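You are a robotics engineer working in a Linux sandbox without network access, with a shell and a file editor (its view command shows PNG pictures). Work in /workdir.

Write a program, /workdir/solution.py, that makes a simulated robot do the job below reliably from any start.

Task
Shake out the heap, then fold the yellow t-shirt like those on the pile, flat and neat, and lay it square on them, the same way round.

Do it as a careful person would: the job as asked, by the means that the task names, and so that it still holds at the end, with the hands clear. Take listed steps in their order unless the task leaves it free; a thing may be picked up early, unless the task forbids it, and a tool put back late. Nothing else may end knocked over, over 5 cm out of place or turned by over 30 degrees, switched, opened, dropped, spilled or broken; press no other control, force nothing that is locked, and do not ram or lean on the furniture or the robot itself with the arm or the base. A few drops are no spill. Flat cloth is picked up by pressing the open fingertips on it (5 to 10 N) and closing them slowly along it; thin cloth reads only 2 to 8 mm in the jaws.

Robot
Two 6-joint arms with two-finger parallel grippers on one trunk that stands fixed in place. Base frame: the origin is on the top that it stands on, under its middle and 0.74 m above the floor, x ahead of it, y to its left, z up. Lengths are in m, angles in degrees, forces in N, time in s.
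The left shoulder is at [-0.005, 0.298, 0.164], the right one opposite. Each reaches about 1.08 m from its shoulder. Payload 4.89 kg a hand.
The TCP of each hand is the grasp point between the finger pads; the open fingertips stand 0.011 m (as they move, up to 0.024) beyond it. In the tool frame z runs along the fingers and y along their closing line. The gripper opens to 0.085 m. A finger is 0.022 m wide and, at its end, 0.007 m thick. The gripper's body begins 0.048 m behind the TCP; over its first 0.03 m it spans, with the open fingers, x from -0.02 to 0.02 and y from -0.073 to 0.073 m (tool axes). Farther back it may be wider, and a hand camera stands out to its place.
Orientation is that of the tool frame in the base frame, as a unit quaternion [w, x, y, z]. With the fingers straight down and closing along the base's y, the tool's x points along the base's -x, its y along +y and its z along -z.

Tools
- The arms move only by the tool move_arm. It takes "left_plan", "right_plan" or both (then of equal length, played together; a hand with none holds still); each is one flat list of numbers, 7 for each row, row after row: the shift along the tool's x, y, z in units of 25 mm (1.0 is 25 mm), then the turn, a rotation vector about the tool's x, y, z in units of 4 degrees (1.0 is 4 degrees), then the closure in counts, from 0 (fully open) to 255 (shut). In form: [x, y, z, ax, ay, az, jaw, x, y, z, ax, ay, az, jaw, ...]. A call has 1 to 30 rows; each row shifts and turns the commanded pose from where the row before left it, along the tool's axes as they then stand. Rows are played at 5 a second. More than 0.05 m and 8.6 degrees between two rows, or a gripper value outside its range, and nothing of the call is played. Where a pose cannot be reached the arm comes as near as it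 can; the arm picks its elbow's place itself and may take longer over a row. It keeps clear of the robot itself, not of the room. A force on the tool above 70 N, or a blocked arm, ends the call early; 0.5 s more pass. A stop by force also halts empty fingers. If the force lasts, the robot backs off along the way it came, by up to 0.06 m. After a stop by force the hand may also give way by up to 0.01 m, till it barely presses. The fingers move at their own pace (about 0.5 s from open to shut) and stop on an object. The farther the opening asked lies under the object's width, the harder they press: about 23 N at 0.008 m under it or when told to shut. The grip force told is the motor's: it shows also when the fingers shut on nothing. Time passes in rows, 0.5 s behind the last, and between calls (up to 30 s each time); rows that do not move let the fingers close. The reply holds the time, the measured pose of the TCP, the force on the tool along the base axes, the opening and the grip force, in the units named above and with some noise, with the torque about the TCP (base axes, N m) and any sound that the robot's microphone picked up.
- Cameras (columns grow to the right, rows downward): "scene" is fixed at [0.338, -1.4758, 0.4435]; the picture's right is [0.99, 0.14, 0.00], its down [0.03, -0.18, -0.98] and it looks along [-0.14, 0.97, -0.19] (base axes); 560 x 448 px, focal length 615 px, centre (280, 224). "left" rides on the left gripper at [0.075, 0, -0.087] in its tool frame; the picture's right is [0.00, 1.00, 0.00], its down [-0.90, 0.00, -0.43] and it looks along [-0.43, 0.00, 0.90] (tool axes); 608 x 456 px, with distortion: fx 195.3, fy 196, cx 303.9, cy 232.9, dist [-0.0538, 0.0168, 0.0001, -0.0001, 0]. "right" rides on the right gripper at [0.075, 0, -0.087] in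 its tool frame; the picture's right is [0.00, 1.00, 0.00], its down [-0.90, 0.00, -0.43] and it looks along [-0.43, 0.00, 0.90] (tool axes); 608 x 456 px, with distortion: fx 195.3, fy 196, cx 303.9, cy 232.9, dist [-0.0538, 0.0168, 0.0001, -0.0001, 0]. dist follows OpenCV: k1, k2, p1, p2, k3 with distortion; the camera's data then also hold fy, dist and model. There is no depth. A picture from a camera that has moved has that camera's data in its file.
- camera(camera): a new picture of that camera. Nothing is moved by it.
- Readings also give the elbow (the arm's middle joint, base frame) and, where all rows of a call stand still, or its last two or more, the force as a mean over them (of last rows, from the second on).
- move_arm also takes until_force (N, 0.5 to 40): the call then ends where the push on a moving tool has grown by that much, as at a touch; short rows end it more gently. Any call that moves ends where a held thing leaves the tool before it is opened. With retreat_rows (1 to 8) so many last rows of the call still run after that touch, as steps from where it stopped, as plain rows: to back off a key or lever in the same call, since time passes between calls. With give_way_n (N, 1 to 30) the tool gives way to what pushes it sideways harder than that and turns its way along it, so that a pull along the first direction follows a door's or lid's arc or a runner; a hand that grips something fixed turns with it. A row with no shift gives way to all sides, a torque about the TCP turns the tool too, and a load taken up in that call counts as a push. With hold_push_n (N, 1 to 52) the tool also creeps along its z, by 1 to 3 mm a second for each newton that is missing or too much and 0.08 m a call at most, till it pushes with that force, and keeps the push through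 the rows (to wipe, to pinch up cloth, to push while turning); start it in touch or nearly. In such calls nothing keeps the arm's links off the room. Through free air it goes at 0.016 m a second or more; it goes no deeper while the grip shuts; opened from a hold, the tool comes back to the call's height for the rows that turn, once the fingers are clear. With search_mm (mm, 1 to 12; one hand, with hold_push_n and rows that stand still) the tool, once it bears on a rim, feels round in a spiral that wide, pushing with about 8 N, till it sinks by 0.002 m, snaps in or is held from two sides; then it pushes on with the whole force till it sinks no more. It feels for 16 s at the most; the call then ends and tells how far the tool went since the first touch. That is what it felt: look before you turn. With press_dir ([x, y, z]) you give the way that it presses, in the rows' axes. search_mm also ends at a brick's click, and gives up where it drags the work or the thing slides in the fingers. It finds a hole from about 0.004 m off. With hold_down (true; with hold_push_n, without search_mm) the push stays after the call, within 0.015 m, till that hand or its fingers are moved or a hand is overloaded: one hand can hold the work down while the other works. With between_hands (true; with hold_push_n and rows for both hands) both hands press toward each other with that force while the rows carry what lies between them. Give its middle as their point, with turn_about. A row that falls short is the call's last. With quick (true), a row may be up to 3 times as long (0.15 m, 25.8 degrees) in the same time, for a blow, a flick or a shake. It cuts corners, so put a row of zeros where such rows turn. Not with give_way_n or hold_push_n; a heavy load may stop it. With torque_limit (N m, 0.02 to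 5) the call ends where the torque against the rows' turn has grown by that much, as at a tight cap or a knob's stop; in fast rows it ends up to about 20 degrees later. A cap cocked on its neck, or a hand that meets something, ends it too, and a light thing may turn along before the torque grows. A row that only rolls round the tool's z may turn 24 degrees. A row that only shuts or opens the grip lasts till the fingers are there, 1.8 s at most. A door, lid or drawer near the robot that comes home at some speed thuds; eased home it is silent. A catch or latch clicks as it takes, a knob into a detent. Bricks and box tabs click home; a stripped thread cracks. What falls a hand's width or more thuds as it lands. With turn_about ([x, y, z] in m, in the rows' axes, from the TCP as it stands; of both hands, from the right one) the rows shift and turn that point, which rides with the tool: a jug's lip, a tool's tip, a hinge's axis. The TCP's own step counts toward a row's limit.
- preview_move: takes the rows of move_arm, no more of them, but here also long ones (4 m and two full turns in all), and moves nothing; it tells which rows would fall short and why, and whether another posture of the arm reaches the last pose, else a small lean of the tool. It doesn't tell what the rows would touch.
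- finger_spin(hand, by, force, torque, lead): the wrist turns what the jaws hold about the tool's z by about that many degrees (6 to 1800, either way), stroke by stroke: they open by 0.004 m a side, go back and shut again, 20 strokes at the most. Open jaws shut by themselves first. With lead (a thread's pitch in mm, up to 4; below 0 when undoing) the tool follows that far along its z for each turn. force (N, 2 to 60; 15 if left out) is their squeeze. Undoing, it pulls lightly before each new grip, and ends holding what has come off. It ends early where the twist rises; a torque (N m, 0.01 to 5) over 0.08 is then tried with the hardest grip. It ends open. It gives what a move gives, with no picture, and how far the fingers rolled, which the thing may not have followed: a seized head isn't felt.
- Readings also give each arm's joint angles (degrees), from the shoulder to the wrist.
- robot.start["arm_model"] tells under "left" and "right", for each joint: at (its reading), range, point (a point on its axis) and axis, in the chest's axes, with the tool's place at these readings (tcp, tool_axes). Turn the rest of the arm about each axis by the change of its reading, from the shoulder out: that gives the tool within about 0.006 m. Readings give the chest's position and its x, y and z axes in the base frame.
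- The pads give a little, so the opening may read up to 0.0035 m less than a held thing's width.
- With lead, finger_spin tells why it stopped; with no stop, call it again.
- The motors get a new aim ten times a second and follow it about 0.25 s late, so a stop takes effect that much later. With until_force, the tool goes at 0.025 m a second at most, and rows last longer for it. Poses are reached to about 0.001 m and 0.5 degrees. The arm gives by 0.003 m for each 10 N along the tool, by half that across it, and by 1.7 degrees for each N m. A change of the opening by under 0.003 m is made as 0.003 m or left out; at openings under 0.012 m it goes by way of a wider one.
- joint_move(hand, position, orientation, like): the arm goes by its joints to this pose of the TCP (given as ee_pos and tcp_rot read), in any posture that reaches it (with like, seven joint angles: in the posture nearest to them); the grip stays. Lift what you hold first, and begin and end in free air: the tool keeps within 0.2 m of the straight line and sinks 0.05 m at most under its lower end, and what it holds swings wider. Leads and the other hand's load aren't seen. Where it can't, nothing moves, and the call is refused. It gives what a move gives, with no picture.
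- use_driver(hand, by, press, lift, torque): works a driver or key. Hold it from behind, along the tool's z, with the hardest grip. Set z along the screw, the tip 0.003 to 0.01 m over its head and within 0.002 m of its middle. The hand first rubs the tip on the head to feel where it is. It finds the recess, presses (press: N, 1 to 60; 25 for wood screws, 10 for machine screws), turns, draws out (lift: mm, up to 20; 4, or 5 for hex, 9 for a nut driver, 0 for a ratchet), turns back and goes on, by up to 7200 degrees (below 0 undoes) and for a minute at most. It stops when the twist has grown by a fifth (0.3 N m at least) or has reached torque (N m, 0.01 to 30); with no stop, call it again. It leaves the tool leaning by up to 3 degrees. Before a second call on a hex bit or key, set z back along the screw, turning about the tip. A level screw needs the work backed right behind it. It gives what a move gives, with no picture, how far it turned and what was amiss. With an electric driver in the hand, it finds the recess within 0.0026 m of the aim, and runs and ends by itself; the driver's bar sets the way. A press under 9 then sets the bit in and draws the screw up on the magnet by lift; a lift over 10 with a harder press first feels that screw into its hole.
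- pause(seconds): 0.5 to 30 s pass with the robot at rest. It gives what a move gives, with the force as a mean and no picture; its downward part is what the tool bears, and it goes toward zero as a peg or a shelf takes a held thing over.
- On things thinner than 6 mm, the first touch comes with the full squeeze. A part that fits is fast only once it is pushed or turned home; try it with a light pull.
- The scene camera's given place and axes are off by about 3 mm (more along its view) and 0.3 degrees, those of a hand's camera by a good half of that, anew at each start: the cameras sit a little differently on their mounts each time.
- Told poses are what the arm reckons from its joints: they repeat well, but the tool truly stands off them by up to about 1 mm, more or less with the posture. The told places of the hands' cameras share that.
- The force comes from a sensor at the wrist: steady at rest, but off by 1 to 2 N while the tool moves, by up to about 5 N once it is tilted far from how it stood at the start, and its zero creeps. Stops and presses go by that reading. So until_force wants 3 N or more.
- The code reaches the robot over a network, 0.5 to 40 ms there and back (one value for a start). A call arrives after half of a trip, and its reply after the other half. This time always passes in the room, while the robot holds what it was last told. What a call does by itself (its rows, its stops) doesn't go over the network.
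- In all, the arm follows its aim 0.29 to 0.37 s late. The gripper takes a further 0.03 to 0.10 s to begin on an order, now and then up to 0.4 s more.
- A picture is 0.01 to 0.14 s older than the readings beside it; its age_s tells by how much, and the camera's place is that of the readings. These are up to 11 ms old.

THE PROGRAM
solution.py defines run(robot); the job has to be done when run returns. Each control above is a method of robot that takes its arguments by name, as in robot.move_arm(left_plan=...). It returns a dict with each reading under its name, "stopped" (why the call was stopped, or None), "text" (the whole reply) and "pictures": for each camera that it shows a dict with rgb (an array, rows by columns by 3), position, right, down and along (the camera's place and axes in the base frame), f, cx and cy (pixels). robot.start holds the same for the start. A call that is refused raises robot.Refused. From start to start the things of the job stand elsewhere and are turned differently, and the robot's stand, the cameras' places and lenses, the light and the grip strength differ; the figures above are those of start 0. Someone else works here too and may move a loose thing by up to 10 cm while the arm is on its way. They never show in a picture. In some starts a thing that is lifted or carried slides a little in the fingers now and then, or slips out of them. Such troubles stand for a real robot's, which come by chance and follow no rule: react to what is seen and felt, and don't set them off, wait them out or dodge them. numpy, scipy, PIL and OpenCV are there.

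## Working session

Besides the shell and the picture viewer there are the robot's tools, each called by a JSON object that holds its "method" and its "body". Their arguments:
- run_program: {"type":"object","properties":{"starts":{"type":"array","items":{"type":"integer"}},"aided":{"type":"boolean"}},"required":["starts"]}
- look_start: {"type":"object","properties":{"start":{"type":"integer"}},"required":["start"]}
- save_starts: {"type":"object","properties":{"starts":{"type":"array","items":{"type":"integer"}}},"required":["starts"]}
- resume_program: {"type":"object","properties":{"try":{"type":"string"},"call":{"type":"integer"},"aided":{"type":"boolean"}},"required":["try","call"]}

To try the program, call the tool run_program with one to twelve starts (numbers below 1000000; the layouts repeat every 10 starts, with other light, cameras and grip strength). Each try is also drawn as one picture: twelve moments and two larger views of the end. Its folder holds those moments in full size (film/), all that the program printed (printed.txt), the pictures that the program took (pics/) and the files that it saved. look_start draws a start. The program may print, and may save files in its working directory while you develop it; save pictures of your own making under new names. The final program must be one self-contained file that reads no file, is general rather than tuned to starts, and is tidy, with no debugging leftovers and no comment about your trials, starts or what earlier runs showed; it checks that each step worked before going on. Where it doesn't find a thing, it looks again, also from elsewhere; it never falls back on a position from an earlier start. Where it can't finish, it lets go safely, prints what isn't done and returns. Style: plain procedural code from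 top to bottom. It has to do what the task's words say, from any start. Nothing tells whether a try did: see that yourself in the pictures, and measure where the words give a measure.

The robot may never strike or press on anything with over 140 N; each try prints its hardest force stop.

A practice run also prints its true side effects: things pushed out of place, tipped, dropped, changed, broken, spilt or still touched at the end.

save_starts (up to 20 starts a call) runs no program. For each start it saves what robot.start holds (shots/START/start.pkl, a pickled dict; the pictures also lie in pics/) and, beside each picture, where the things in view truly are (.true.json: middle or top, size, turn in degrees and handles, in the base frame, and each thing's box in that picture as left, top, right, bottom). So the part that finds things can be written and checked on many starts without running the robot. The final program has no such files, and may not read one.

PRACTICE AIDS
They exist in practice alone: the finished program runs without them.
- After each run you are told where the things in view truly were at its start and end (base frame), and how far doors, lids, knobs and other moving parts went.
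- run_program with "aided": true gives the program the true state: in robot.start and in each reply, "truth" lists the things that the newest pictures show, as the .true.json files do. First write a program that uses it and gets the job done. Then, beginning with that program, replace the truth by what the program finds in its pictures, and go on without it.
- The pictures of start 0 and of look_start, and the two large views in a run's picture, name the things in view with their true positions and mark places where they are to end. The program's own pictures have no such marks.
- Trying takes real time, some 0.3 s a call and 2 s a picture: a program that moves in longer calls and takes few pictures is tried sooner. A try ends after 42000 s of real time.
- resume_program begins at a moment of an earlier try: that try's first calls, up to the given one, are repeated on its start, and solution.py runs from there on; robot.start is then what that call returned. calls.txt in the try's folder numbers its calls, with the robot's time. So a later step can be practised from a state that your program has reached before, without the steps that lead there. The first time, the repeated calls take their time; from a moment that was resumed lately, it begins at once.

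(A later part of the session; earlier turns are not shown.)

```bash
cd /workdir/dev; ls -la parts; cat build.sh; cat z_a.py; wc -l parts/*
```

```text
total 72
drwxr-xr-x 2 agent agent  4096 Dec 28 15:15 .
drwxr-xr-x 4 agent agent  4096 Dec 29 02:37 ..
-rw-r--r-- 1 agent agent  3817 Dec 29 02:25 a_head.py
-rw-r--r-- 1 agent agent  8691 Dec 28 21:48 b_plan.py
-rw-r--r-- 1 agent agent  7266 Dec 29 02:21 c_move.py
-rw-r--r-- 1 agent agent 11532 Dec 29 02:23 d_see.py
-rw-r--r-- 1 agent agent 21721 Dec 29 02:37 e_steps.py
-rw-r--r-- 1 agent agent  2654 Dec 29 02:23 f_run.py
#!/bin/sh
# build.sh [settings]: the program, with the practice log if settings are named
cd /workdir/dev; cat parts/[a-f]_*.py > ../solution.py
[ -n "$1" ] && cat $1 z_log.py >> ../solution.py
wc -l ../solution.py


# ================================================================ practice settings (not part of the program)
SPREAD_HOURS, FOLD_HOURS = 2.3, 3.3
def variant(number):
    k = number % 12
    early = HEM_WAY[:4] + [(1, -0.04, 0.44), (1, -0.04, 0.4), (1, 0.06, 0.365), (1, 0.14, 0.305), (1, 0.235, 0.21), (1, 0.345, 0.088), HEM_WAY[-1]]
    ways = [PACKET_WAY, [(-0.25, 1.12), (-0.15, 0.98), (0.36, 0.92), (0.72, 0.66), (0.93, 0.36), (1.0, 0.09)],
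            [(-0.2, 1.12), (-0.1, 0.98), (0.22, 0.84), (0.5, 0.6), (0.78, 0.32), (1.0, 0.09)]]
    return dict(HEM_WAY=[HEM_WAY, early][k % 2], PACKET_WAY=ways[k // 2 % 3])
plain_follow = follow
def follow(keys, step=0.047, hands=(0, 1), **options):
    if LOG['where'][-1:] == ['stack'] and np.isscalar(step) and step == 0.022:
        for part in (keys[:2], keys[2:3], keys[3:4], keys[4:5], keys[5:]): plain_follow(part, step, hands, **options)
        return False
    return plain_follow(keys, step, hands, **options)
strict_flat = flat_pose
def flat_pose(shirt):
    pose = strict_flat(shirt)
    if pose is None and hours() > 1.7 and state['lays'] and not is_face_up(shirt) and state['spread'] is None:
        pose, error = fit_body(refine(spreading_place(), shirt)[0], shirt)
        if error < 0.008 and np.all(np.abs(pose - spreading_place()) < (0.035, 0.06, 12)): say('LENIENT FLAT')
        else: pose = None
    return pose
strict_matches = matches_pile
def matches_pile(box, *sizes):
    good = strict_matches(box, *sizes)
    if not good and 'packet_on_pile' not in LOG['where'] and all(abs(box[s] - state['pile'][s] - 0.007) < 0.04 for s in sizes):
        say('LENIENT SIZE'); return True
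    return good
strict_on_pile = packet_on_pile
def packet_on_pile(packet):
    found = strict_on_pile(packet); LOG['stacked'] = LOG.get('stacked', 0) + 1
    if found:
        say('SQUARE' if found[2] else 'NOT SQUARE')
        if LOG['stacked'] >= 2 or hours() > 2.6: return found[0], found[1], True
        return found[0], found[1], False
  105 parts/a_head.py
  170 parts/b_plan.py
  157 parts/c_move.py
  229 parts/d_see.py
  455 parts/e_steps.py
   74 parts/f_run.py
 1190 total
```

```bash
cd /workdir/dev; cat z_log.py; ls /workdir; ls /workdir/tries 2>/dev/null | tail -30
```

```text
# ================================================================ practice log (not part of the program)
import os, pickle, time
np.set_printoptions(precision=3, suppress=True, linewidth=250)
G = globals(); LOG = dict(n=0, t0=time.time(), where=[], folded=False)
class TimeUp(BaseException): pass
def hours(): return (time.time() - LOG['t0']) / 3600
def say(*a): print('%6.1f %5.0f #%-3d' % (state['reply']['clock'], hours() * 3600, LOG['n']), *a, file=open('trace.txt', 'a'), flush=True)
class Logged:
    def __init__(s, robot): s.r, s.start, s.Refused = robot, robot.start, robot.Refused
    def camera(s, camera, tag=None):
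        r = s.r.camera(camera=camera); LOG['n'] += 1; pic = dict(r['pictures'][camera]); tag = tag or (LOG['where'] or ['top'])[-1]
        pic['png'] = cv2.imencode('.png', pic.pop('rgb')[:, :, ::-1])[1]
        pickle.dump(dict(pic=pic, truth=r.get('truth'), clock=state['reply']['clock'], poses=state['poses'].copy(), reply={k: v for k, v in state['reply'].items() if k not in ('pictures', 'truth')}, where=list(LOG['where']), pile=state.get('pile')), open('log_%03d_%s_%s.pkl' % (LOG['n'], tag, camera), 'wb'))
        if tag in ('look', 'end'):
            for t in r.get('truth') or []: say('   truth', {k: v for k, v in t.items() if k != 'corners'})
        return r
    def move_arm(s, **k):
        r = s.r.move_arm(**k); LOG['n'] += 1; state['reply'] = r; w = LOG['where'] or ['top']
        extra = [l for l in r['text'].split('\n') if not l.startswith(('clock', 'left_', 'right_', 'chest', 'head pan')) and 'joints allow' not in l]
        busy = any(state['holding']) or w[-1:] in (['pinch'], ['let_go'])
        if busy or extra: say('   ', '/'.join(w[-2:]), len(k.get('left_plan', k.get('right_plan'))) // 7, *['| %s %s F %s %.4f' % (h[0], r[h + '_ee_pos'], r[h + '_contact_force'], r[h + '_opening']) for h in HANDS if h + '_plan' in k], *extra)
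        if busy:
            for c in ['scene'] * (w[-1] != 'pinch') + [h for h in HANDS if h + '_plan' in k and (w[-1] in ('stack', 'let_go', 'fold_over') or h == 'right')]: s.camera(c, 'x-' + w[-1])
        return r
def traced(name, before=None, after=None):
    f = G[name]
    def g(*a, **k):
        if before: before(*a)
        LOG['where'].append(name)
        try: r = f(*a, **k)
        except Trouble as e:
            say(name, 'TROUBLE', e); raise
        finally: LOG['where'].pop()
        if after: after(r, *a)
        return r
    G[name] = g
def cap(limit, name):
    def before(*a):
        if hours() > limit and not any(state['holding']): raise TimeUp(name)
        say('>>', name, *[np.round(x * 1.0, 3).tolist() for x in a if isinstance(x, (int, np.ndarray))])
    return before
def rounded(box): return {k: np.round(v, 3).tolist() for k, v in box.items() if k != 'band'}
for name in ('look', 'pinch', 'let_go', 'still_there', 'lay_down', 'lift_and_shake', 'travel', 'take'): traced(name)
for name in ('draw_out', 'spread_between_ends', 'lay_sideways', 'lay_by_hem'): traced(name, cap(SPREAD_HOURS, name))
for name in ('fold_over', 'stack'): traced(name, cap(FOLD_HOURS, name))
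traced('recognise', None, lambda r, p, f: say('   fit', r[0], '%.1f mm' % (r[1] * 1000), 'red', len(p['red']), 'area %.4f' % p['area']))
traced('find_pile', None, lambda r: say('   pile', rounded(state['pile'])))
traced('follow_pile', None, lambda r: say('   pile now', rounded(state['pile'])))
traced('packet_on_pile', None, lambda r, p: say('   on pile', r and (rounded(r[1]), 'together', rounded(measure(r[0], state['pile']['heading'])), r[2])))
traced('flat_pose', None, lambda r, s: say('   flat', r, state['lays']))
traced('one_side_folded', None, lambda r, s: say('   one side', r))
traced('find_hem', None, lambda r, s: say('   hem', r))
traced('neat_strip', None, lambda r, s: say('   strip', rounded(measure(s, state['spread'][2])), bool(r)))
traced('neat_packet', None, lambda r, s: as_packet(s) and say('   packet', rounded(as_packet(s)), bool(r)))
traced('far_ends', None, lambda r, s, o: say('   span %.3f' % np.linalg.norm(r[0] - o)))
job = run
def run(robot):
    here = os.getcwd(); number = int(here.split('start')[-1]) if 'start' in here else 0
    chosen = variant(number); G.update(chosen); print(chosen); logged = Logged(robot)
    try: job(logged)
    except TimeUp as e: print('TIME UP before', e)
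    logged.camera('scene', 'end'); logged.camera('left', 'end'); say('end')
dev
pics
runs
shots
solution.py
start0
```

```bash
cd /workdir/dev; cat parts/a_head.py parts/b_plan.py parts/c_move.py
```

```text
"""Shake out a heaped t-shirt, fold it like those on the pile and lay it on them."""
import itertools

import cv2
import numpy as np
from scipy import ndimage, optimize, stats
from scipy.spatial.transform import Rotation

# Hand 0 is the left one, hand 1 the right one.  A pose is [x, y, z, yaw, lean, roll, gap]:
# the point between the fingertips, the turn about the vertical, the tilt along the closing
# line, the tilt about the closing line and the opening.
HANDS = ("left", "right")
SIDE = (1.0, -1.0)
UP = np.array([0.0, 0.0, 1.0])
FINGERS_DOWN = np.diag([-1.0, 1.0, -1.0])
WALL_X = 0.70

# The table's top as a grid of cells.
CELL = 0.002
GRID = np.stack(np.meshgrid(np.arange(-0.07, 0.696, CELL), np.arange(-0.47, 0.55, CELL), indexing="ij"), -1)
PILE_TOP = 0.042

# Half of the shirt's pattern: across from its middle, and down from the top of its collar.
NECK, SHOULDER, SLEEVE = (0.055, 0.0), (0.17, 0.055), (0.247, 0.11)
CUFF, ARMPIT, HEM = (0.197, 0.176), (0.16, 0.17), (0.153, 0.424)
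FOLD_LINES = [(53, 0.2), (127, 0.2), (0, 0), (180, 0), (27, 0.046), (153, 0.046), (-90, -0.11)]
PATTERN_ORIGIN = np.array([0.3, -0.17])

# Where the shirt is spread for folding (x, y, the collar's heading), and how its edges are pinched.
SPREAD_POSE, WORK_SPOT = np.array([0.365, 0.11, 102.0]), (0.41, -0.1)
GAP, BITE, PRESS, STROKE, LAY_HEIGHT = 0.04, 0.025, 0.001, 0.025, 0.008
LONG_SPAN, HEAP_AREA = 0.435, 0.06
ROUNDS, PATIENCE = 40, 650

# The hem's way in a lay: the share of its turn that is done, its distance from the collar's place and its height.
HEM_WAY = [(0.5, 0.2, 0.47), (0.75, 0.2, 0.46), (1, 0.2, 0.42), (1, 0, 0.22), (1, -0.03, 0.44), (1, -0.03, 0.4),
           (1, 0.06, 0.31), (1, 0.18, 0.21), (1, 0.33, 0.088), (1, HEM[1] - BITE, LAY_HEIGHT)]

# For each fold: an allowance for its bend, and the heights at which the two hands let go.
SIDE_FOLDS = {-1: (0.01, (0.02, 0.014)), 1: (0.006, (0.03, 0.014))}
HALF_FOLD = (0.034, (0.022, 0.022))
SIZE_TOLERANCE, ROUNDED_EDGES = 0.023, 0.007

# How the folded shirt is pinched, and the way of its held edge over the pile, in hanging lengths back and up.
PACKET_GAP, PACKET_BITE, PACKET_LEAD = 0.055, 0.01, 0.033
PACKET_LANES = [(0.072, -0.072), (0.055, -0.072), (0.072, -0.055)]
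PACKET_WAY = [(-0.25, 1.12), (-0.15, 0.98), (0.32, 0.84), (0.6, 0.6), (0.85, 0.32), (1.0, 0.09)]

# The arms and the camera mast as capsules.
LINK_RADII = np.array([0.081, 0.09, 0.054, 0.078, 0.04, 0.057, 0.036, 0.038, 0.016, 0.018, 0.018, 0.009])
MAST = np.array([[[0.005, 0.0, 0.1], [-0.187, 0.007, 0.9]],
                 [[0.0, 0.003, 0.0], [0.0, 0.003, 0.018]],
                 [[-0.03, 0.0, 0.08], [0.0, 0.0, 0.08]]])
MAST_RADII = np.array([0.019, 0.063, 0.038])
ROOM = 0.035

# How far the planner may shift each number of a pose.
FIXED = (0, 0, 0, 0, 0, 0)
ON_CLOTH = (0, 0, 0, 0, 0, 6)
SET_DOWN = (0, 0, 0, 8, 8, 12)
SQUARELY = (0, 0, 0, 8, 15, 20)
CARRY = (0, 0, 0, 30, 25, 25)
LOOSE = (0.02, 0.02, 0.01, 30, 25, 25)
VIEW = (0.02, 0.02, 0.02, 10, 5, 5)
FREE = (0.08, 0.08, 0.05, 40, 25, 25)

state = {}


def unit(v):
    return v / (np.linalg.norm(v, axis=-1, keepdims=True) + 1e-12)


def dot(a, b):
    return np.einsum("...i,...i", a, b)


def heading(degrees):
    return np.array([np.cos(np.radians(degrees)), np.sin(np.radians(degrees))])


def bearing(v):
    return np.degrees(np.arctan2(v[1], v[0]))


def wrap(degrees):
    return (degrees + 180) % 360 - 180


def nearest_way(axis, rough):
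    """Of the two headings along an axis, the one that is nearer to the rough one."""
    return rough + wrap(2 * (axis - rough)) / 2


class Trouble(Exception):
    """A step did not work."""


class OutOfReach(Trouble):
    """The hands cannot get to where a step needs them."""


def check(good, otherwise):
    if not good:
        raise Trouble(otherwise)


# ---------------------------------------------------------------- planning

def finger_reach(gap):
    """How far the fingertips stand beyond the TCP at this opening."""
    return np.sqrt(0.0568 ** 2 - (gap / 2 - 0.0054) ** 2) - 0.0325


def tool_frame(poses):
    """TCP positions and rotation matrices of poses."""
    angles = poses[..., [3, 5, 4]].reshape(-1, 3)
    turn = Rotation.from_euler("ZYX", angles, degrees=True).as_matrix() @ FINGERS_DOWN
    turn = turn.reshape(poses.shape[:-1] + (3, 3))
    return poses[..., :3] - turn[..., 2] * finger_reach(poses[..., 6:]), turn


def arm_links(hand, poses):
    """The ends of an arm's links, and how far it is from the limits of its joints."""
    tcp, turn = tool_frame(poses)
    x, y, z = turn[..., 0], turn[..., 1], turn[..., 2]
    base = np.array([0.06, 0.42 * SIDE[hand], 0.164]) + 0 * tcp
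    wrist = tcp - 0.242 * z
    out = wrist - base
    radius = np.hypot(out[..., 0], out[..., 1])
    pan = np.arctan2(out[..., 1], out[..., 0]) + SIDE[hand] * np.arcsin(np.minimum(0.134 / radius, 1))
    inward = SIDE[hand] * np.stack([np.sin(pan), -np.cos(pan), 0 * pan], -1)
    crossed = SIDE[hand] * np.cross(inward, z)
    back = -unit(crossed)
    knuckle = wrist + 0.1 * back
    forearm_end = knuckle - 0.134 * inward
    span = np.linalg.norm(forearm_end - base, axis=-1, keepdims=True)
    way = (forearm_end - base) / span
    along = (0.425 ** 2 - 0.392 ** 2 + span ** 2) / (2 * span)
    rise = np.sqrt(np.maximum(0.425 ** 2 - along ** 2, 0))
    elbow = base + way * along + rise * SIDE[hand] * np.cross(inward, way)
    spread, tips = (0.035 + 0.4 * poses[..., 6:]) * y, (0.002 + 0.5 * poses[..., 6:]) * y
    links = [(base * [1, 1, 0], base + 0.019 * UP), (base + 0.012 * inward, base + 0.14 * inward),
             (base + 0.139 * inward, elbow + 0.139 * inward), (elbow + 0.179 * inward, elbow + 0.023 * inward),
             (elbow, forearm_end), (forearm_end, forearm_end + 0.109 * inward), (knuckle + 0.031 * back, wrist),
             (wrist - 0.029 * z, tcp - 0.119 * z), (tcp + 0.079 * x - 0.1 * z, tcp + 0.06 * x - 0.11 * z),
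             (tcp - 0.042 * x - 0.093 * z + 0.01 * y, tcp - 0.042 * x - 0.093 * z - 0.01 * y),
             (tcp - 0.064 * z + spread, tcp - 0.064 * z - spread), (tcp + 0.012 * z + tips, tcp + 0.012 * z - tips)]
    twist = np.degrees(pan) - poses[..., 3]
    spin = twist + wrap(np.degrees(np.arctan2(dot(np.cross(back, x), z), dot(back, x))) - twist)
    limits = [0.812 - span[..., 0], span[..., 0] - 0.15, radius - 0.135,
              0.3 * (np.linalg.norm(crossed, axis=-1) - 0.2), 0.003 * (175 - np.abs(spin))]
    return np.stack([np.stack(link, -2) for link in links], -3), limits


def capsule_gaps(first, first_radii, second, second_radii):
    """For each capsule of the first set, the room between it and the second set."""
    u = first[..., :, None, 1, :] - first[..., :, None, 0, :]
    v = second[..., None, :, 1, :] - second[..., None, :, 0, :]
    w = first[..., :, None, 0, :] - second[..., None, :, 0, :]
    uu, uv, vv, uw, vw = dot(u, u), dot(u, v), dot(v, v), dot(u, w), dot(v, w)
    s = np.clip((uv * vw - vv * uw) / (uu * vv - uv * uv + 1e-12), 0, 1)
    t = np.clip((uv * s + vw) / vv, 0, 1)
    s = np.clip((uv * t - uw) / uu, 0, 1)
    between = w + u * s[..., None] - v * t[..., None]
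    return (np.sqrt(dot(between, between)) - second_radii).min(-1) - first_radii


def clearances(poses):
    """Room left, in metres, to everything that limits a pair of poses; more is counted where less will do."""
    arms, room = [], []
    for hand in (0, 1):
        links, limits = arm_links(hand, poses[..., hand, :])
        arms.append(links)
        room += limits
        room.append(capsule_gaps(links[..., 2:, :, :], LINK_RADII[2:], MAST, MAST_RADII).min(-1) + 0.018)
        room.append(capsule_gaps(links[..., 5:, :, :], LINK_RADII[5:], links[..., :3, :, :], LINK_RADII[:3]).min(-1) + 0.018)
        room.append((WALL_X + 0.01 - links[..., 0].max(-1) - LINK_RADII).min(-1))
        room.append((links[..., 2:-1, :, 2].min(-1) - LINK_RADII[2:-1]).min(-1) + 0.02)
    between = capsule_gaps(arms[0], LINK_RADII, arms[1], LINK_RADII) + 0.006
    return np.concatenate([np.stack(room, -1), between], -1)


def plan(keys, freedom):
    """Shift the key poses within their freedom till the path between them is clear.

    Returns the new keys, the least clearance and the cost.
    """
    keys, freedom = np.array(keys, float), np.array(freedom, float)
    size = np.abs(np.diff(keys, axis=0))[..., :6] / [0.06, 0.06, 0.06, 20, 12, 12]
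    places = np.concatenate([[0]] + [i + np.linspace(0, 1, int(s.max()) + 2)[1:] for i, s in enumerate(size)])
    blend = np.maximum(1 - np.abs(places[:, None] - np.arange(len(keys))), 0)
    nudge = np.tile([0.001, 0.001, 0.001, 0.3, 0.3, 0.3], 2)
    probes = np.pad(np.vstack([np.zeros(12), np.diag(nudge)]).reshape(13, 1, 2, 6), [(0, 0)] * 3 + [(0, 1)])
    index = np.arange(len(keys))
    smooth = np.linalg.cholesky(0.8 ** np.abs(index[:, None] - index))
    basis = np.einsum("kc,kj->kjc", freedom.reshape(-1, 12), smooth)
    weights = np.zeros((len(keys), 12))
    best = None
    for _ in range(14):
        shifted = keys.copy()
        shifted[..., :6] += np.einsum("kjc,jc->kc", basis, weights).reshape(-1, 2, 6)
        room = clearances(np.einsum("sk,khc->shc", blend, shifted) + probes)
        lack = np.maximum(ROOM - room[0], 0) / 0.003
        cost = (lack ** 2).sum() + (weights ** 2).sum()
        if best is None or cost < best[2]:
            best = shifted, room[0].min(), cost
        if not lack.any():
            break
        sample, item = np.nonzero(lack)
        slope = (room[1:, sample, item] - room[0, sample, item]).T / nudge / 0.003
        jacobian = np.einsum("mc,mk,kjc->mjc", slope, blend[sample], basis, optimize=True).reshape(len(sample), -1)
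        normal = jacobian.T @ jacobian + 4 * np.eye(weights.size)
        step = np.linalg.solve(normal, jacobian.T @ lack[sample, item] - weights.ravel())
        weights += step.reshape(-1, 12) * 0.8 / max(0.8, np.abs(step).max())
    return best


def pose_at(point, z, yaw, lean=0.0, roll=0.0, gap=0.0):
    return np.array([point[0], point[1], z, yaw, lean, roll, gap])


def parked(hand, visited=None):
    """A pose out of the way, and farther off if the other hand visits places near this arm's foot."""
    if visited is not None and np.linalg.norm(visited[:, :2] - [0.06, 0.42 * SIDE[hand]], axis=1).min() < 0.4:
        return pose_at((0.17, 0.84 * SIDE[hand]), 0.35, 30 * SIDE[hand], gap=0.04)
    return pose_at((0.42, 0.54 * SIDE[hand]), 0.28, -25 * SIDE[hand], gap=0.04)


def variants(hand, stroke):
    """The same stroke of the fingertips with the hand either way round, within the wrist's turn."""
    found = []
    for sign in (1, -1):
        poses = np.array(stroke)
        poses[:, 3] += 90 * (1 - sign)
        poses[:, 4:6] *= sign
        if state["holding"][hand]:
            poses[:, 3] += 360 * round((state["poses"][hand, 3] - poses[0, 3]) / 360)
            if abs(poses[0, 3] - state["poses"][hand, 3]) <= 90:
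                poses[0] = state["poses"][hand]
                return [poses]
        else:
            middle = (poses[:, 3].max() + poses[:, 3].min()) / 2 + 45 * SIDE[hand]
            poses[:, 3] += wrap(middle) - middle
            found.append(poses)
    return found


def choose(options, freedom, either_way=True):
    """Plan the options, each a {hand: stroke}, till one is good; return it with its key poses.

    A hand without a stroke keeps out of the way, or stays where it is if it holds the shirt.
    """
    best = None
    for option in options:
        strokes, allowed = [], []
        for hand in (0, 1):
            if hand in option:
                strokes.append(variants(hand, option[hand]) if either_way else [option[hand]])
                allowed.append([FIXED if state["holding"][hand] else freedom[0]] + freedom[1:])
            elif state["holding"][hand]:
                strokes.append([[state["poses"][hand]] * len(freedom)])
                allowed.append([FIXED] * len(freedom))
            else:
                strokes.append([[parked(hand, np.array(option[1 - hand]))] * len(freedom)])
                allowed.append([FREE] * len(freedom))
        for left, right in itertools.product(*strokes):
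            keys, room, cost = plan(np.stack([left, right], 1), np.stack(allowed, 1))
            if best is None or cost < best[0]:
                best = cost, room, option, keys
        if best[0] < 8:
            break
    if best is None or best[1] < 0.02:
        raise OutOfReach("the hands cannot get there")
    return best[2], best[3]


# ---------------------------------------------------------------- moving

def take_readings(reply):
    state["reply"] = reply
    for hand, name in enumerate(HANDS):
        w, x, y, z = reply[name + "_tcp_rot"]
        turn = Rotation.from_quat([x, y, z, w]).as_matrix()
        yaw, roll, lean = Rotation.from_matrix(turn @ FINGERS_DOWN).as_euler("ZYX", degrees=True)
        pose = state["poses"][hand]
        pose[:3] = np.array(reply[name + "_ee_pos"]) + turn[:, 2] * finger_reach(pose[6])
        joints = reply[name + "_joint angles"]
        twist = SIDE[hand] * (joints[6] - joints[0])
        pose[3:6] = twist + wrap(yaw - twist), lean, roll


def play(rows, hands, **options):
    """One call of move_arm through these poses."""
    limit = 3 if options.get("quick") else 1
    plans = {}
    for hand in hands:
        place, turn = tool_frame(state["poses"][hand])
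        numbers = []
        for goal, goal_turn, gap in zip(*tool_frame(rows[:, hand]), rows[:, hand, 6]):
            shift = turn.T @ (goal - place)
            spin = Rotation.from_matrix(turn.T @ goal_turn).as_rotvec(degrees=True)
            shift *= min(1, 0.0498 * limit / (np.linalg.norm(shift) + 1e-9))
            spin *= min(1, 8.55 * limit / (np.linalg.norm(spin) + 1e-9))
            numbers += [*(shift / 0.025).tolist(), *(spin / 4).tolist(), int(round(255 * (1 - gap / 0.085)))]
            place, turn = place + turn @ shift, turn @ Rotation.from_rotvec(spin, degrees=True).as_matrix()
        plans[HANDS[hand] + "_plan"] = numbers
        state["poses"][hand, 6] = rows[-1, hand, 6]
    take_readings(state["robot"].move_arm(**plans, **options))
    return state["reply"]["stopped"]


def follow(keys, step=0.047, hands=(0, 1), **options):
    """Move through the key poses, at most one step (m) a row.  Tells whether a touch ended it."""
    hands, rows, last = list(hands), [], state["poses"]
    for key, length in zip(keys, np.broadcast_to(step, len(keys))):
        places, turns = tool_frame(last + (key - last) * np.linspace(0, 1, 9)[:, None, None])
        way = np.linalg.norm(np.diff(places, axis=0), axis=-1)[:, hands].max()
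        cosine = ((turns[1:] * turns[:-1]).sum((-1, -2))[:, hands].min() - 1) / 2
        count = max(1, int(np.ceil(8 * max(way / length, np.degrees(np.arccos(min(cosine, 1))) / (16 if options.get("quick") else 8.3)))))
        for i in range(1, count + 1):
            rows.append(last + (key - last) * i / count)
            rows[-1][:, 6] = key[:, 6]
        last = key
    for part in np.array_split(np.array(rows), (len(rows) + 29) // 30):
        stopped = play(part, hands, **options)
        for hand in (0, 1):
            if state["holding"][hand] and part[-1, hand, 6] == 0 and not has_cloth(hand):
                raise Trouble("the shirt slipped out of the %s hand" % HANDS[hand])
        if stopped and "until_force" in options:
            return True
        if stopped:
            raise Trouble(stopped)
    if np.abs(state["poses"] - keys[-1])[hands, :3].max() > 0.04:
        raise Trouble("a hand did not get to its place")
    return False


def has_cloth(hand):
    return 0.0008 < state["reply"][HANDS[hand] + "_opening"] < 0.03


def travel(goal):
    """Go to a pair of poses through free air, round the other arm if need be."""
    start = state["poses"].copy()
    freedom = [[FIXED] * 2] + [[CARRY if held else FREE for held in state["holding"]]] * 2 + [[FIXED] * 2]
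    best = None
    for detour in ((), (0,), (1,), (0, 1)):
        keys = start + (goal - start) * np.array([0, 0.3, 0.7, 1])[:, None, None]
        keys[1:, :, 6] = goal[:, 6]
        for hand in (0, 1):
            if not state["holding"][hand]:
                keys[1:3, hand, 2] = np.maximum(keys[1:3, hand, 2], 0.14)
                if hand in detour:
                    keys[1:3, hand, :3] = (keys[1:3, hand, :3] + parked(hand)[:3]) / 2
        result = plan(keys, freedom)
        if best is None or result[1] > best[1]:
            best = result
        if best[1] > 0.028:
            break
    if best[1] < min(0.012, clearances(start).min() - 0.005):
        raise OutOfReach("there is no clear way for the arms")
    follow(best[0][1:], step=0.07, quick=True)


def pinch(key, hands, thick=False):
    """Press the open fingertips on the cloth at this pose and shut them along it, wider if they take none."""
    key, empty = key.copy(), list(hands)
    key[hands, 2] += 0.011 * np.abs(np.sin(np.radians(key[hands, 5]))) - PRESS
    for _ in range(3):
        above, shut = key.copy(), key.copy()
        above[empty, 2] += 0.035 if thick else 0.012
        shut[empty, 6] = 0
        if thick:
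            follow([above], hands=empty)
            follow([key - [0, 0, 0.004, 0, 0, 0, 0]], hands=empty, until_force=5)
            shut[empty, :6] = state["poses"][empty, :6]
            play(np.linspace(state["poses"], shut, 4)[[0, 0, 0, 1, 2, 3]], empty, hold_push_n=7)
        else:
            follow([above, key], step=(0.047, 0.007), hands=empty)
            state["poses"][empty] = key[empty]  # Rows go on from the pose asked for, not from where the table stopped it.
            play(np.linspace(key, shut, 4)[1:], empty)
            state["poses"][empty] = shut[empty]
        for hand in empty:
            state["holding"][hand] = has_cloth(hand)
        empty = [hand for hand in empty if not has_cloth(hand)]
        if not empty:
            return
        follow([state["poses"] + [0, 0, 0.015, 0, 0, 0, 0]], hands=empty)
        key[empty, 2] -= 0.001
        key[empty, 6] = np.minimum(key[empty, 6] + 0.02, 0.08)
    raise Trouble("the fingers took no cloth")


def let_go(hands, onward=None):
    """Open a little and draw the fingers away, first a short way onward to stroke the edge flat."""
    opened = state["poses"].copy()
    opened[hands, 6] = [0.016 + state["reply"][HANDS[hand] + "_opening"] for hand in hands]
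    back = -tool_frame(opened)[1][hands, :, 2]
    away = opened.copy()
    away[hands, :3] += 0.03 * back if onward is None else np.append(STROKE * heading(onward), 0.002)
    clear = away.copy()
    clear[hands, :3] += 0.01 * back + 0.05 * UP
    for hand in hands:
        state["holding"][hand] = False
    freedom = [[allowed if hand in hands else FIXED for hand in (0, 1)] for allowed in (FIXED, SET_DOWN, CARRY)]
    follow(plan([opened, away, clear], freedom)[0], step=(0.02, 0.015, 0.04), hands=hands)


def lift_and_shake(keys, hands):
    low = keys[-1].copy()
    low[hands, 2] -= 0.07
    follow([*keys, keys[-1], low, keys[-1], low, keys[-1]], step=0.08, quick=True)


def spacing(poses):
    return np.linalg.norm(poses[..., 0, :3] - poses[..., 1, :3], axis=-1)


def spaced(keys, width):
    """These key poses with the fingertips of the two hands this far apart."""
    keys = np.array(keys)
    middle = keys[:, :, :3].mean(1, keepdims=True)
    keys[:, :, :3] = middle + unit(keys[:, :, :3] - middle) * width / 2
    return keys


def begin(robot):
    state.update(robot=robot, holding=[False, False], poses=np.zeros((2, 7)), spot=None, lays=[], setbacks=0,
                 spread=None, packet=None, undone="the pile was not found")
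    state["poses"][:, 6] = [min(robot.start[name + "_opening"], 0.085) for name in HANDS]
    take_readings(robot.start)
```

```bash
cd /workdir/dev; cat parts/d_see.py parts/f_run.py
```

```text
# ---------------------------------------------------------------- seeing

def project(picture, points):
    ray = points - picture["position"]
    depth = np.maximum(ray @ picture["along"], 1e-3)
    x, y = ray @ picture["right"] / depth, ray @ picture["down"] / depth
    square = np.minimum(x * x + y * y, 6)
    bend = 1 + picture["dist"][0] * square + picture["dist"][1] * square ** 2
    return ((x * bend * picture["f"] + picture["cx"]).astype(np.float32),
            (y * bend * picture["fy"] + picture["cy"]).astype(np.float32))


def morph(mask, operation, radius):
    kernel = cv2.getStructuringElement(cv2.MORPH_ELLIPSE, (2 * round(radius / CELL) + 1,) * 2)
    return cv2.morphologyEx(mask.astype(np.uint8), operation, kernel) > 0


def cells(points):
    return (points - GRID[0, 0]) / CELL


def signed_distance(mask):
    """For each cell, how far it lies outside of the mask (m); negative inside."""
    outside = cv2.distanceTransform((~mask).astype(np.uint8), cv2.DIST_L2, 5)
    inside = cv2.distanceTransform(mask.astype(np.uint8), cv2.DIST_L2, 5)
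    return CELL * np.where(mask, 0.5 - inside, outside - 0.5)


def sample(field, points):
    return ndimage.map_coordinates(field, cells(points).T, order=1, mode="nearest")


def filled(polygon):
    corners = np.round(16 * cells(polygon)[:, ::-1]).astype(np.int32)
    return cv2.fillPoly(np.zeros(GRID.shape[:2], np.uint8), [corners], 1, shift=4) > 0


def top_view(picture, height):
    """The picture laid on the table's grid at this height, sorted into colours."""
    column, row = project(picture, np.dstack([GRID, np.full(GRID.shape[:2], height)]))
    rows, columns = picture["rgb"].shape[:2]
    seen = (column > 1) & (column < columns - 2) & (row > 1) & (row < rows - 2)
    rgb = cv2.remap(picture["rgb"], column, row, cv2.INTER_LINEAR).astype(np.float32)
    rgb = cv2.GaussianBlur(rgb, (0, 0), 0.6) + 4
    table = seen & (rgb.max(2) < 1.35 * rgb.min(2)) & (rgb.sum(2) > 150)
    if table.sum() < 100:
        raise Trouble("the camera does not see the table")
    red, green, blue = np.moveaxis(rgb / np.median(rgb[table], 0), 2, 0)
    warm = seen & (red > 1.6 * blue) & (red > 0.3)
    red_band = morph(warm & (green < 0.58 * red), cv2.MORPH_OPEN, 0.004)
    blue_band = seen & (blue > 1.22 * red) & (green < 1.38 * red) & (blue > 0.4) & (signed_distance(red_band) < 0.07)
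    blue_band = morph(blue_band, cv2.MORPH_OPEN, 0.004)
    stripes = morph(red_band | blue_band, cv2.MORPH_CLOSE, 0.026)
    cloth = ndimage.binary_fill_holes(morph(warm | stripes, cv2.MORPH_CLOSE, 0.006))
    return {"cloth": morph(cloth, cv2.MORPH_OPEN, 0.004), "red": red_band, "blue": blue_band, "seen": seen,
            "dark": morph(red + green + blue < 1.15, cv2.MORPH_DILATE, 0.004),
            "eye": np.array(picture["position"]), "height": height}


def patches(view, without=False):
    """The separate pieces of cloth in a view, the largest first."""
    labels, count = ndimage.label(morph(view["cloth"] & ~np.bool_(without), cv2.MORPH_OPEN, 0.004))
    found = []
    for label in range(1, count + 1):
        mask = labels == label
        if mask.sum() * CELL ** 2 < 0.006:
            continue
        contour = max(cv2.findContours(mask.astype(np.uint8), cv2.RETR_EXTERNAL, cv2.CHAIN_APPROX_NONE)[0], key=len)
        found.append({"points": GRID[mask], "outline": GRID[contour[::4, 0, 1], contour[::4, 0, 0]],
                      "distance": signed_distance(mask), "red": GRID[mask & view["red"]], "blue": GRID[mask & view["blue"]],
                      "centre": GRID[mask].mean(0), "area": mask.sum() * CELL ** 2,
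                      "whole": view["seen"][morph(mask, cv2.MORPH_DILATE, 0.004)].all()})
    return sorted(found, key=lambda patch: -patch["area"])


def measure(patch, rough):
    """A patch as a box that is headed roughly this way: where its ends are, its size and how ragged it is."""
    points, direction, middle = patch["points"], rough, patch["centre"]
    for _ in range(3):
        along, across = (points - middle) @ heading(direction), (points - middle) @ heading(direction + 90)
        stations = np.linspace(along.min() + 0.025, along.max() - 0.04, 14)
        slices = [across[np.abs(along - station) < 0.004] for station in stations]
        low, high = np.array([s.min(initial=1) for s in slices]), np.array([s.max(initial=-1) for s in slices])
        slope, offset = stats.theilslopes((low + high) / 2, stations)[:2]
        middle = middle + offset * heading(direction + 90)
        direction += np.degrees(np.arctan(slope))
    width = np.median(high - low) + CELL / 2
    back = np.median([along[np.abs(across - lane * width) < 0.004].min(initial=0) for lane in (-0.3, -0.15, 0, 0.15, 0.3)])
    front = np.mean([along[across * side > 0].max(initial=0) for side in (1, -1)])
    return {"heading": direction, "back": middle + back * heading(direction), "length": front - back, "width": width,
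            "centre": middle + (back + front) / 2 * heading(direction),
            "ragged": max(np.abs(across).max() - width / 2, back - along.min()),
            "fill": patch["area"] / (width * (front - back))}


def corners(box):
    along, across = heading(box["heading"]) * box["length"] / 2, heading(box["heading"] + 90) * box["width"] / 2
    return box["centre"] + np.array([along + across, along - across, -along - across, across - along])


def print_pose(band, rough):
    """The middle of a print's red band, and the heading square to the band that is nearest to this one."""
    axis = bearing(np.linalg.eigh(np.cov(band.T))[1][:, 0])
    return band.mean(0), nearest_way(axis, rough)


def whole_bands(view, box):
    """The red bands in a view that show at about the size of the one on this box."""
    labels, count = ndimage.label(morph(view["red"], cv2.MORPH_CLOSE, 0.004))
    bands = [GRID[labels == label] for label in range(1, count + 1)]
    return [band for band in bands if 0.6 < len(band) / len(box["band"]) < 1.5]


def moved_with_print(box, band, rough):
    """Where a box lies, headed roughly this way, if its red band now lies here."""
    old_middle, old_axis = print_pose(box["band"], box["heading"])
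    middle, axis = print_pose(band, rough)
    turn = np.array([heading(axis - old_axis), heading(axis - old_axis + 90)])
    return dict(box, band=band, heading=wrap(box["heading"] + axis - old_axis),
                centre=middle + (box["centre"] - old_middle) @ turn, back=middle + (box["back"] - old_middle) @ turn)


def as_packet(patch):
    """A folded shirt's box, headed toward its collar, or None if the patch is no folded shirt."""
    if len(patch["red"]) * CELL ** 2 < 0.0012:
        return None
    red = patch["red"].mean(0)
    rough = bearing(red - patch["blue"].mean(0) if len(patch["blue"]) > 50 else patch["centre"] - red)
    box = dict(measure(patch, wrap(print_pose(patch["red"], rough)[1])), band=patch["red"])
    squarish = 0.9 < box["length"] / box["width"] < 1.7
    return box if patch["whole"] and squarish and box["fill"] > 0.85 and box["ragged"] < 0.03 else None


def pile_shadow(view):
    """The cells of a view that the pile covers."""
    foot = corners(state["pile"])
    eye = view["eye"]
    top = eye[:2] + (foot - eye[:2]) * (eye[2] - view["height"]) / (eye[2] - PILE_TOP)
    hull = cv2.convexHull(np.vstack([foot, top]).astype(np.float32))[:, 0]
    return morph(filled(hull), cv2.MORPH_DILATE, 0.012)


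def place(pose, points):
    """Where points of the pattern lie for a pose (x, y, collar's heading, then perhaps a fold line)."""
    points = np.array(points, float)
    if len(pose) > 3:
        normal = heading(pose[3])
        points = points - 2 * np.maximum(points @ normal - pose[4], 0)[..., None] * normal
    return pose[:2] + points @ np.array([heading(pose[2] - 90), -heading(pose[2])])


def misfit(pose, patch):
    """Distances from the patch's outline to the pattern's, and of the pattern's beyond the patch."""
    points = (patch["outline"] - pose[:2]) @ np.array([heading(pose[2] - 90), -heading(pose[2])]).T
    distance = sample(state["pattern"], points + PATTERN_ORIGIN)
    if len(pose) > 3:
        normal = heading(pose[3])
        beyond = points @ normal - pose[4]
        mirrored = sample(state["pattern"], points - 2 * beyond[:, None] * normal + PATTERN_ORIGIN)
        distance = np.maximum(np.minimum(distance, mirrored), beyond)
    return np.concatenate([distance + CELL / 2, np.maximum(sample(patch["distance"], place(pose, state["rim"])), 0)])


def settle(pose, gaps):
    """The nearest pose at which these gaps are least, and their root mean square there."""
    scale = np.array([0.01, 0.01, 3, 3, 0.01])[:len(pose)]
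    shift = optimize.least_squares(lambda s: gaps(pose + (s - 50) * scale), np.full(len(pose), 50.0),
                                   diff_step=1e-3, loss="soft_l1", f_scale=0.004, max_nfev=25).x
    pose = pose + (shift - 50) * scale
    return pose, np.sqrt(np.mean(gaps(pose) ** 2))


def refine(pose, patch):
    return settle(pose, lambda trial: misfit(trial, patch))


def recognise(patch, folds):
    """Fit the pattern to a patch, starting from each of these fold lines; an empty one stands for none."""
    fits = []
    for fold in folds:
        guesses = []
        for direction in range(0, 360, 15):
            pose = np.array([0, 0, direction, *fold], float)
            pose[:2] = patch["centre"] - place(pose, state["rim"]).mean(0)
            guesses.append(pose)
        guesses.sort(key=lambda guess: np.abs(misfit(guess, patch)).sum())
        fits += [refine(guess, patch) for guess in guesses[:3]]
    return min(fits, key=lambda fit: fit[1])


def fit_body(pose, patch, least=-1.0):
    """Fit the pattern by its hem, sides and neck alone, from this far across on; the sleeves may be curled."""
    rim = state["rim"]
    body = rim[((rim[:, 1] > ARMPIT[1] + 0.04) | (np.abs(rim[:, 0]) < NECK[0] + 0.02)) & (rim[:, 0] > least)]
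    return settle(pose, lambda trial: sample(patch["distance"], place(trial, body)))


def find_hem(patch):
    """The pattern's pose if an end of the patch is the straight hem with its two square corners, else None."""
    rim = state["rim"][state["rim"][:, 1] > HEM[1] - 0.065]

    def gaps(pose):
        return sample(patch["distance"], place(pose, rim))

    guesses = []
    for direction in range(0, 360, 4):
        along, across = patch["outline"] @ heading(direction), patch["outline"] @ heading(direction + 90)
        end = across[along < along.min() + 0.04]
        top = (along.min() + HEM[1]) * heading(direction) + (end.min() + end.max()) / 2 * heading(direction + 90)
        guesses.append(np.append(top, direction))
    fits = [settle(guess, gaps) for guess in sorted(guesses, key=lambda guess: np.abs(gaps(guess)).sum())[:4]]
    pose, error = min(fits, key=lambda fit: fit[1])
    return pose if error < 0.0048 else None


def tip_near(patch, point, outward):
    """The point of the outline near this one that stands out farthest."""
    offsets = patch["outline"] - point
    return patch["outline"][np.argmax(offsets @ outward - 8 * dot(offsets, offsets))]


def draw_pattern():
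    half = np.array([(0.0, 0.016), (0.03, 0.012), NECK, SHOULDER, SLEEVE, CUFF, ARMPIT, HEM])
    polygon = np.vstack([half, half[:0:-1] * [-1, 1]])
    state["pattern"] = signed_distance(filled(polygon + PATTERN_ORIGIN))
    state["rim"] = np.vstack([np.linspace(a, b, int(np.linalg.norm(b - a) / 0.015) + 1, endpoint=False)
                              for a, b in zip(polygon, np.roll(polygon, -1, 0))])


# ---------------------------------------------------------------- the job

def put_down():
    """Lay down whatever the hands still hold, and let go of it."""
    held = [hand for hand in (0, 1) if state["holding"][hand] and has_cloth(hand)]
    state["holding"] = [hand in held for hand in (0, 1)]
    try:
        if held and state["poses"][held, 2].max() > 0.14:
            if len(held) == 2:
                let_go([held.pop()])
            stroke = [state["poses"][held[0]]] + trailing_stroke(held[0])
            keys = choose([{held[0]: stroke}], [FIXED, LOOSE, LOOSE, SET_DOWN])[1]
            travel(keys[0])
            follow(keys[1:])
        elif held:
            low = state["poses"].copy()
            on_pile = signed_distance(filled(corners(state["pile"])))
            low[held, 2] = np.minimum(low[held, 2], 0.03 + PILE_TOP * (sample(on_pile, low[held, :2]) < 0.06))
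            follow([low], hands=held)
    finally:
        if held:
            let_go(held)


def one_round():
    """Look at the shirt and take the job one step further, noting what is still undone."""
    stacked = state["packet"] and packet_on_pile(state["packet"])
    if stacked:
        patch, box, square = stacked
        if square:
            state["undone"] = None
        else:
            stack(patch, box, PILE_TOP)
        return
    spot = state["spot"]
    state.update(spot=WORK_SPOT, packet=None)
    shirt = find_shirt(spot)
    packet = neat_packet(shirt)
    if packet:
        state["undone"] = "the folded shirt does not lie square on the pile"
        find_pile()
        stack(shirt, packet, 0.0)
        return
    state["undone"] = "the shirt is not folded and not on the pile"
    if not fold(shirt):
        state.update(spread=None, undone="the shirt is not spread out, not folded and not on the pile")
        check(state["reply"]["clock"] < PATIENCE, "there is no time left to spread the shirt")
        spread(shirt)


def run(robot):
    begin(robot)
    draw_pattern()
    for _ in range(ROUNDS):
        try:
            put_down()
            if state["spot"] is None:
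                heap = shirt_in(find_pile())
                state["spot"] = heap["centre"] if heap else WORK_SPOT
            one_round()
        except (Trouble, robot.Refused) as trouble:
            print("A step failed:", trouble)
            state["setbacks"] += 1
            if state["reply"]["clock"] > PATIENCE:
                break
        if not state["undone"]:
            return
    try:
        put_down()
    except (Trouble, robot.Refused) as trouble:
        print("While letting go:", trouble)
    print("Not done:", state["undone"])
```

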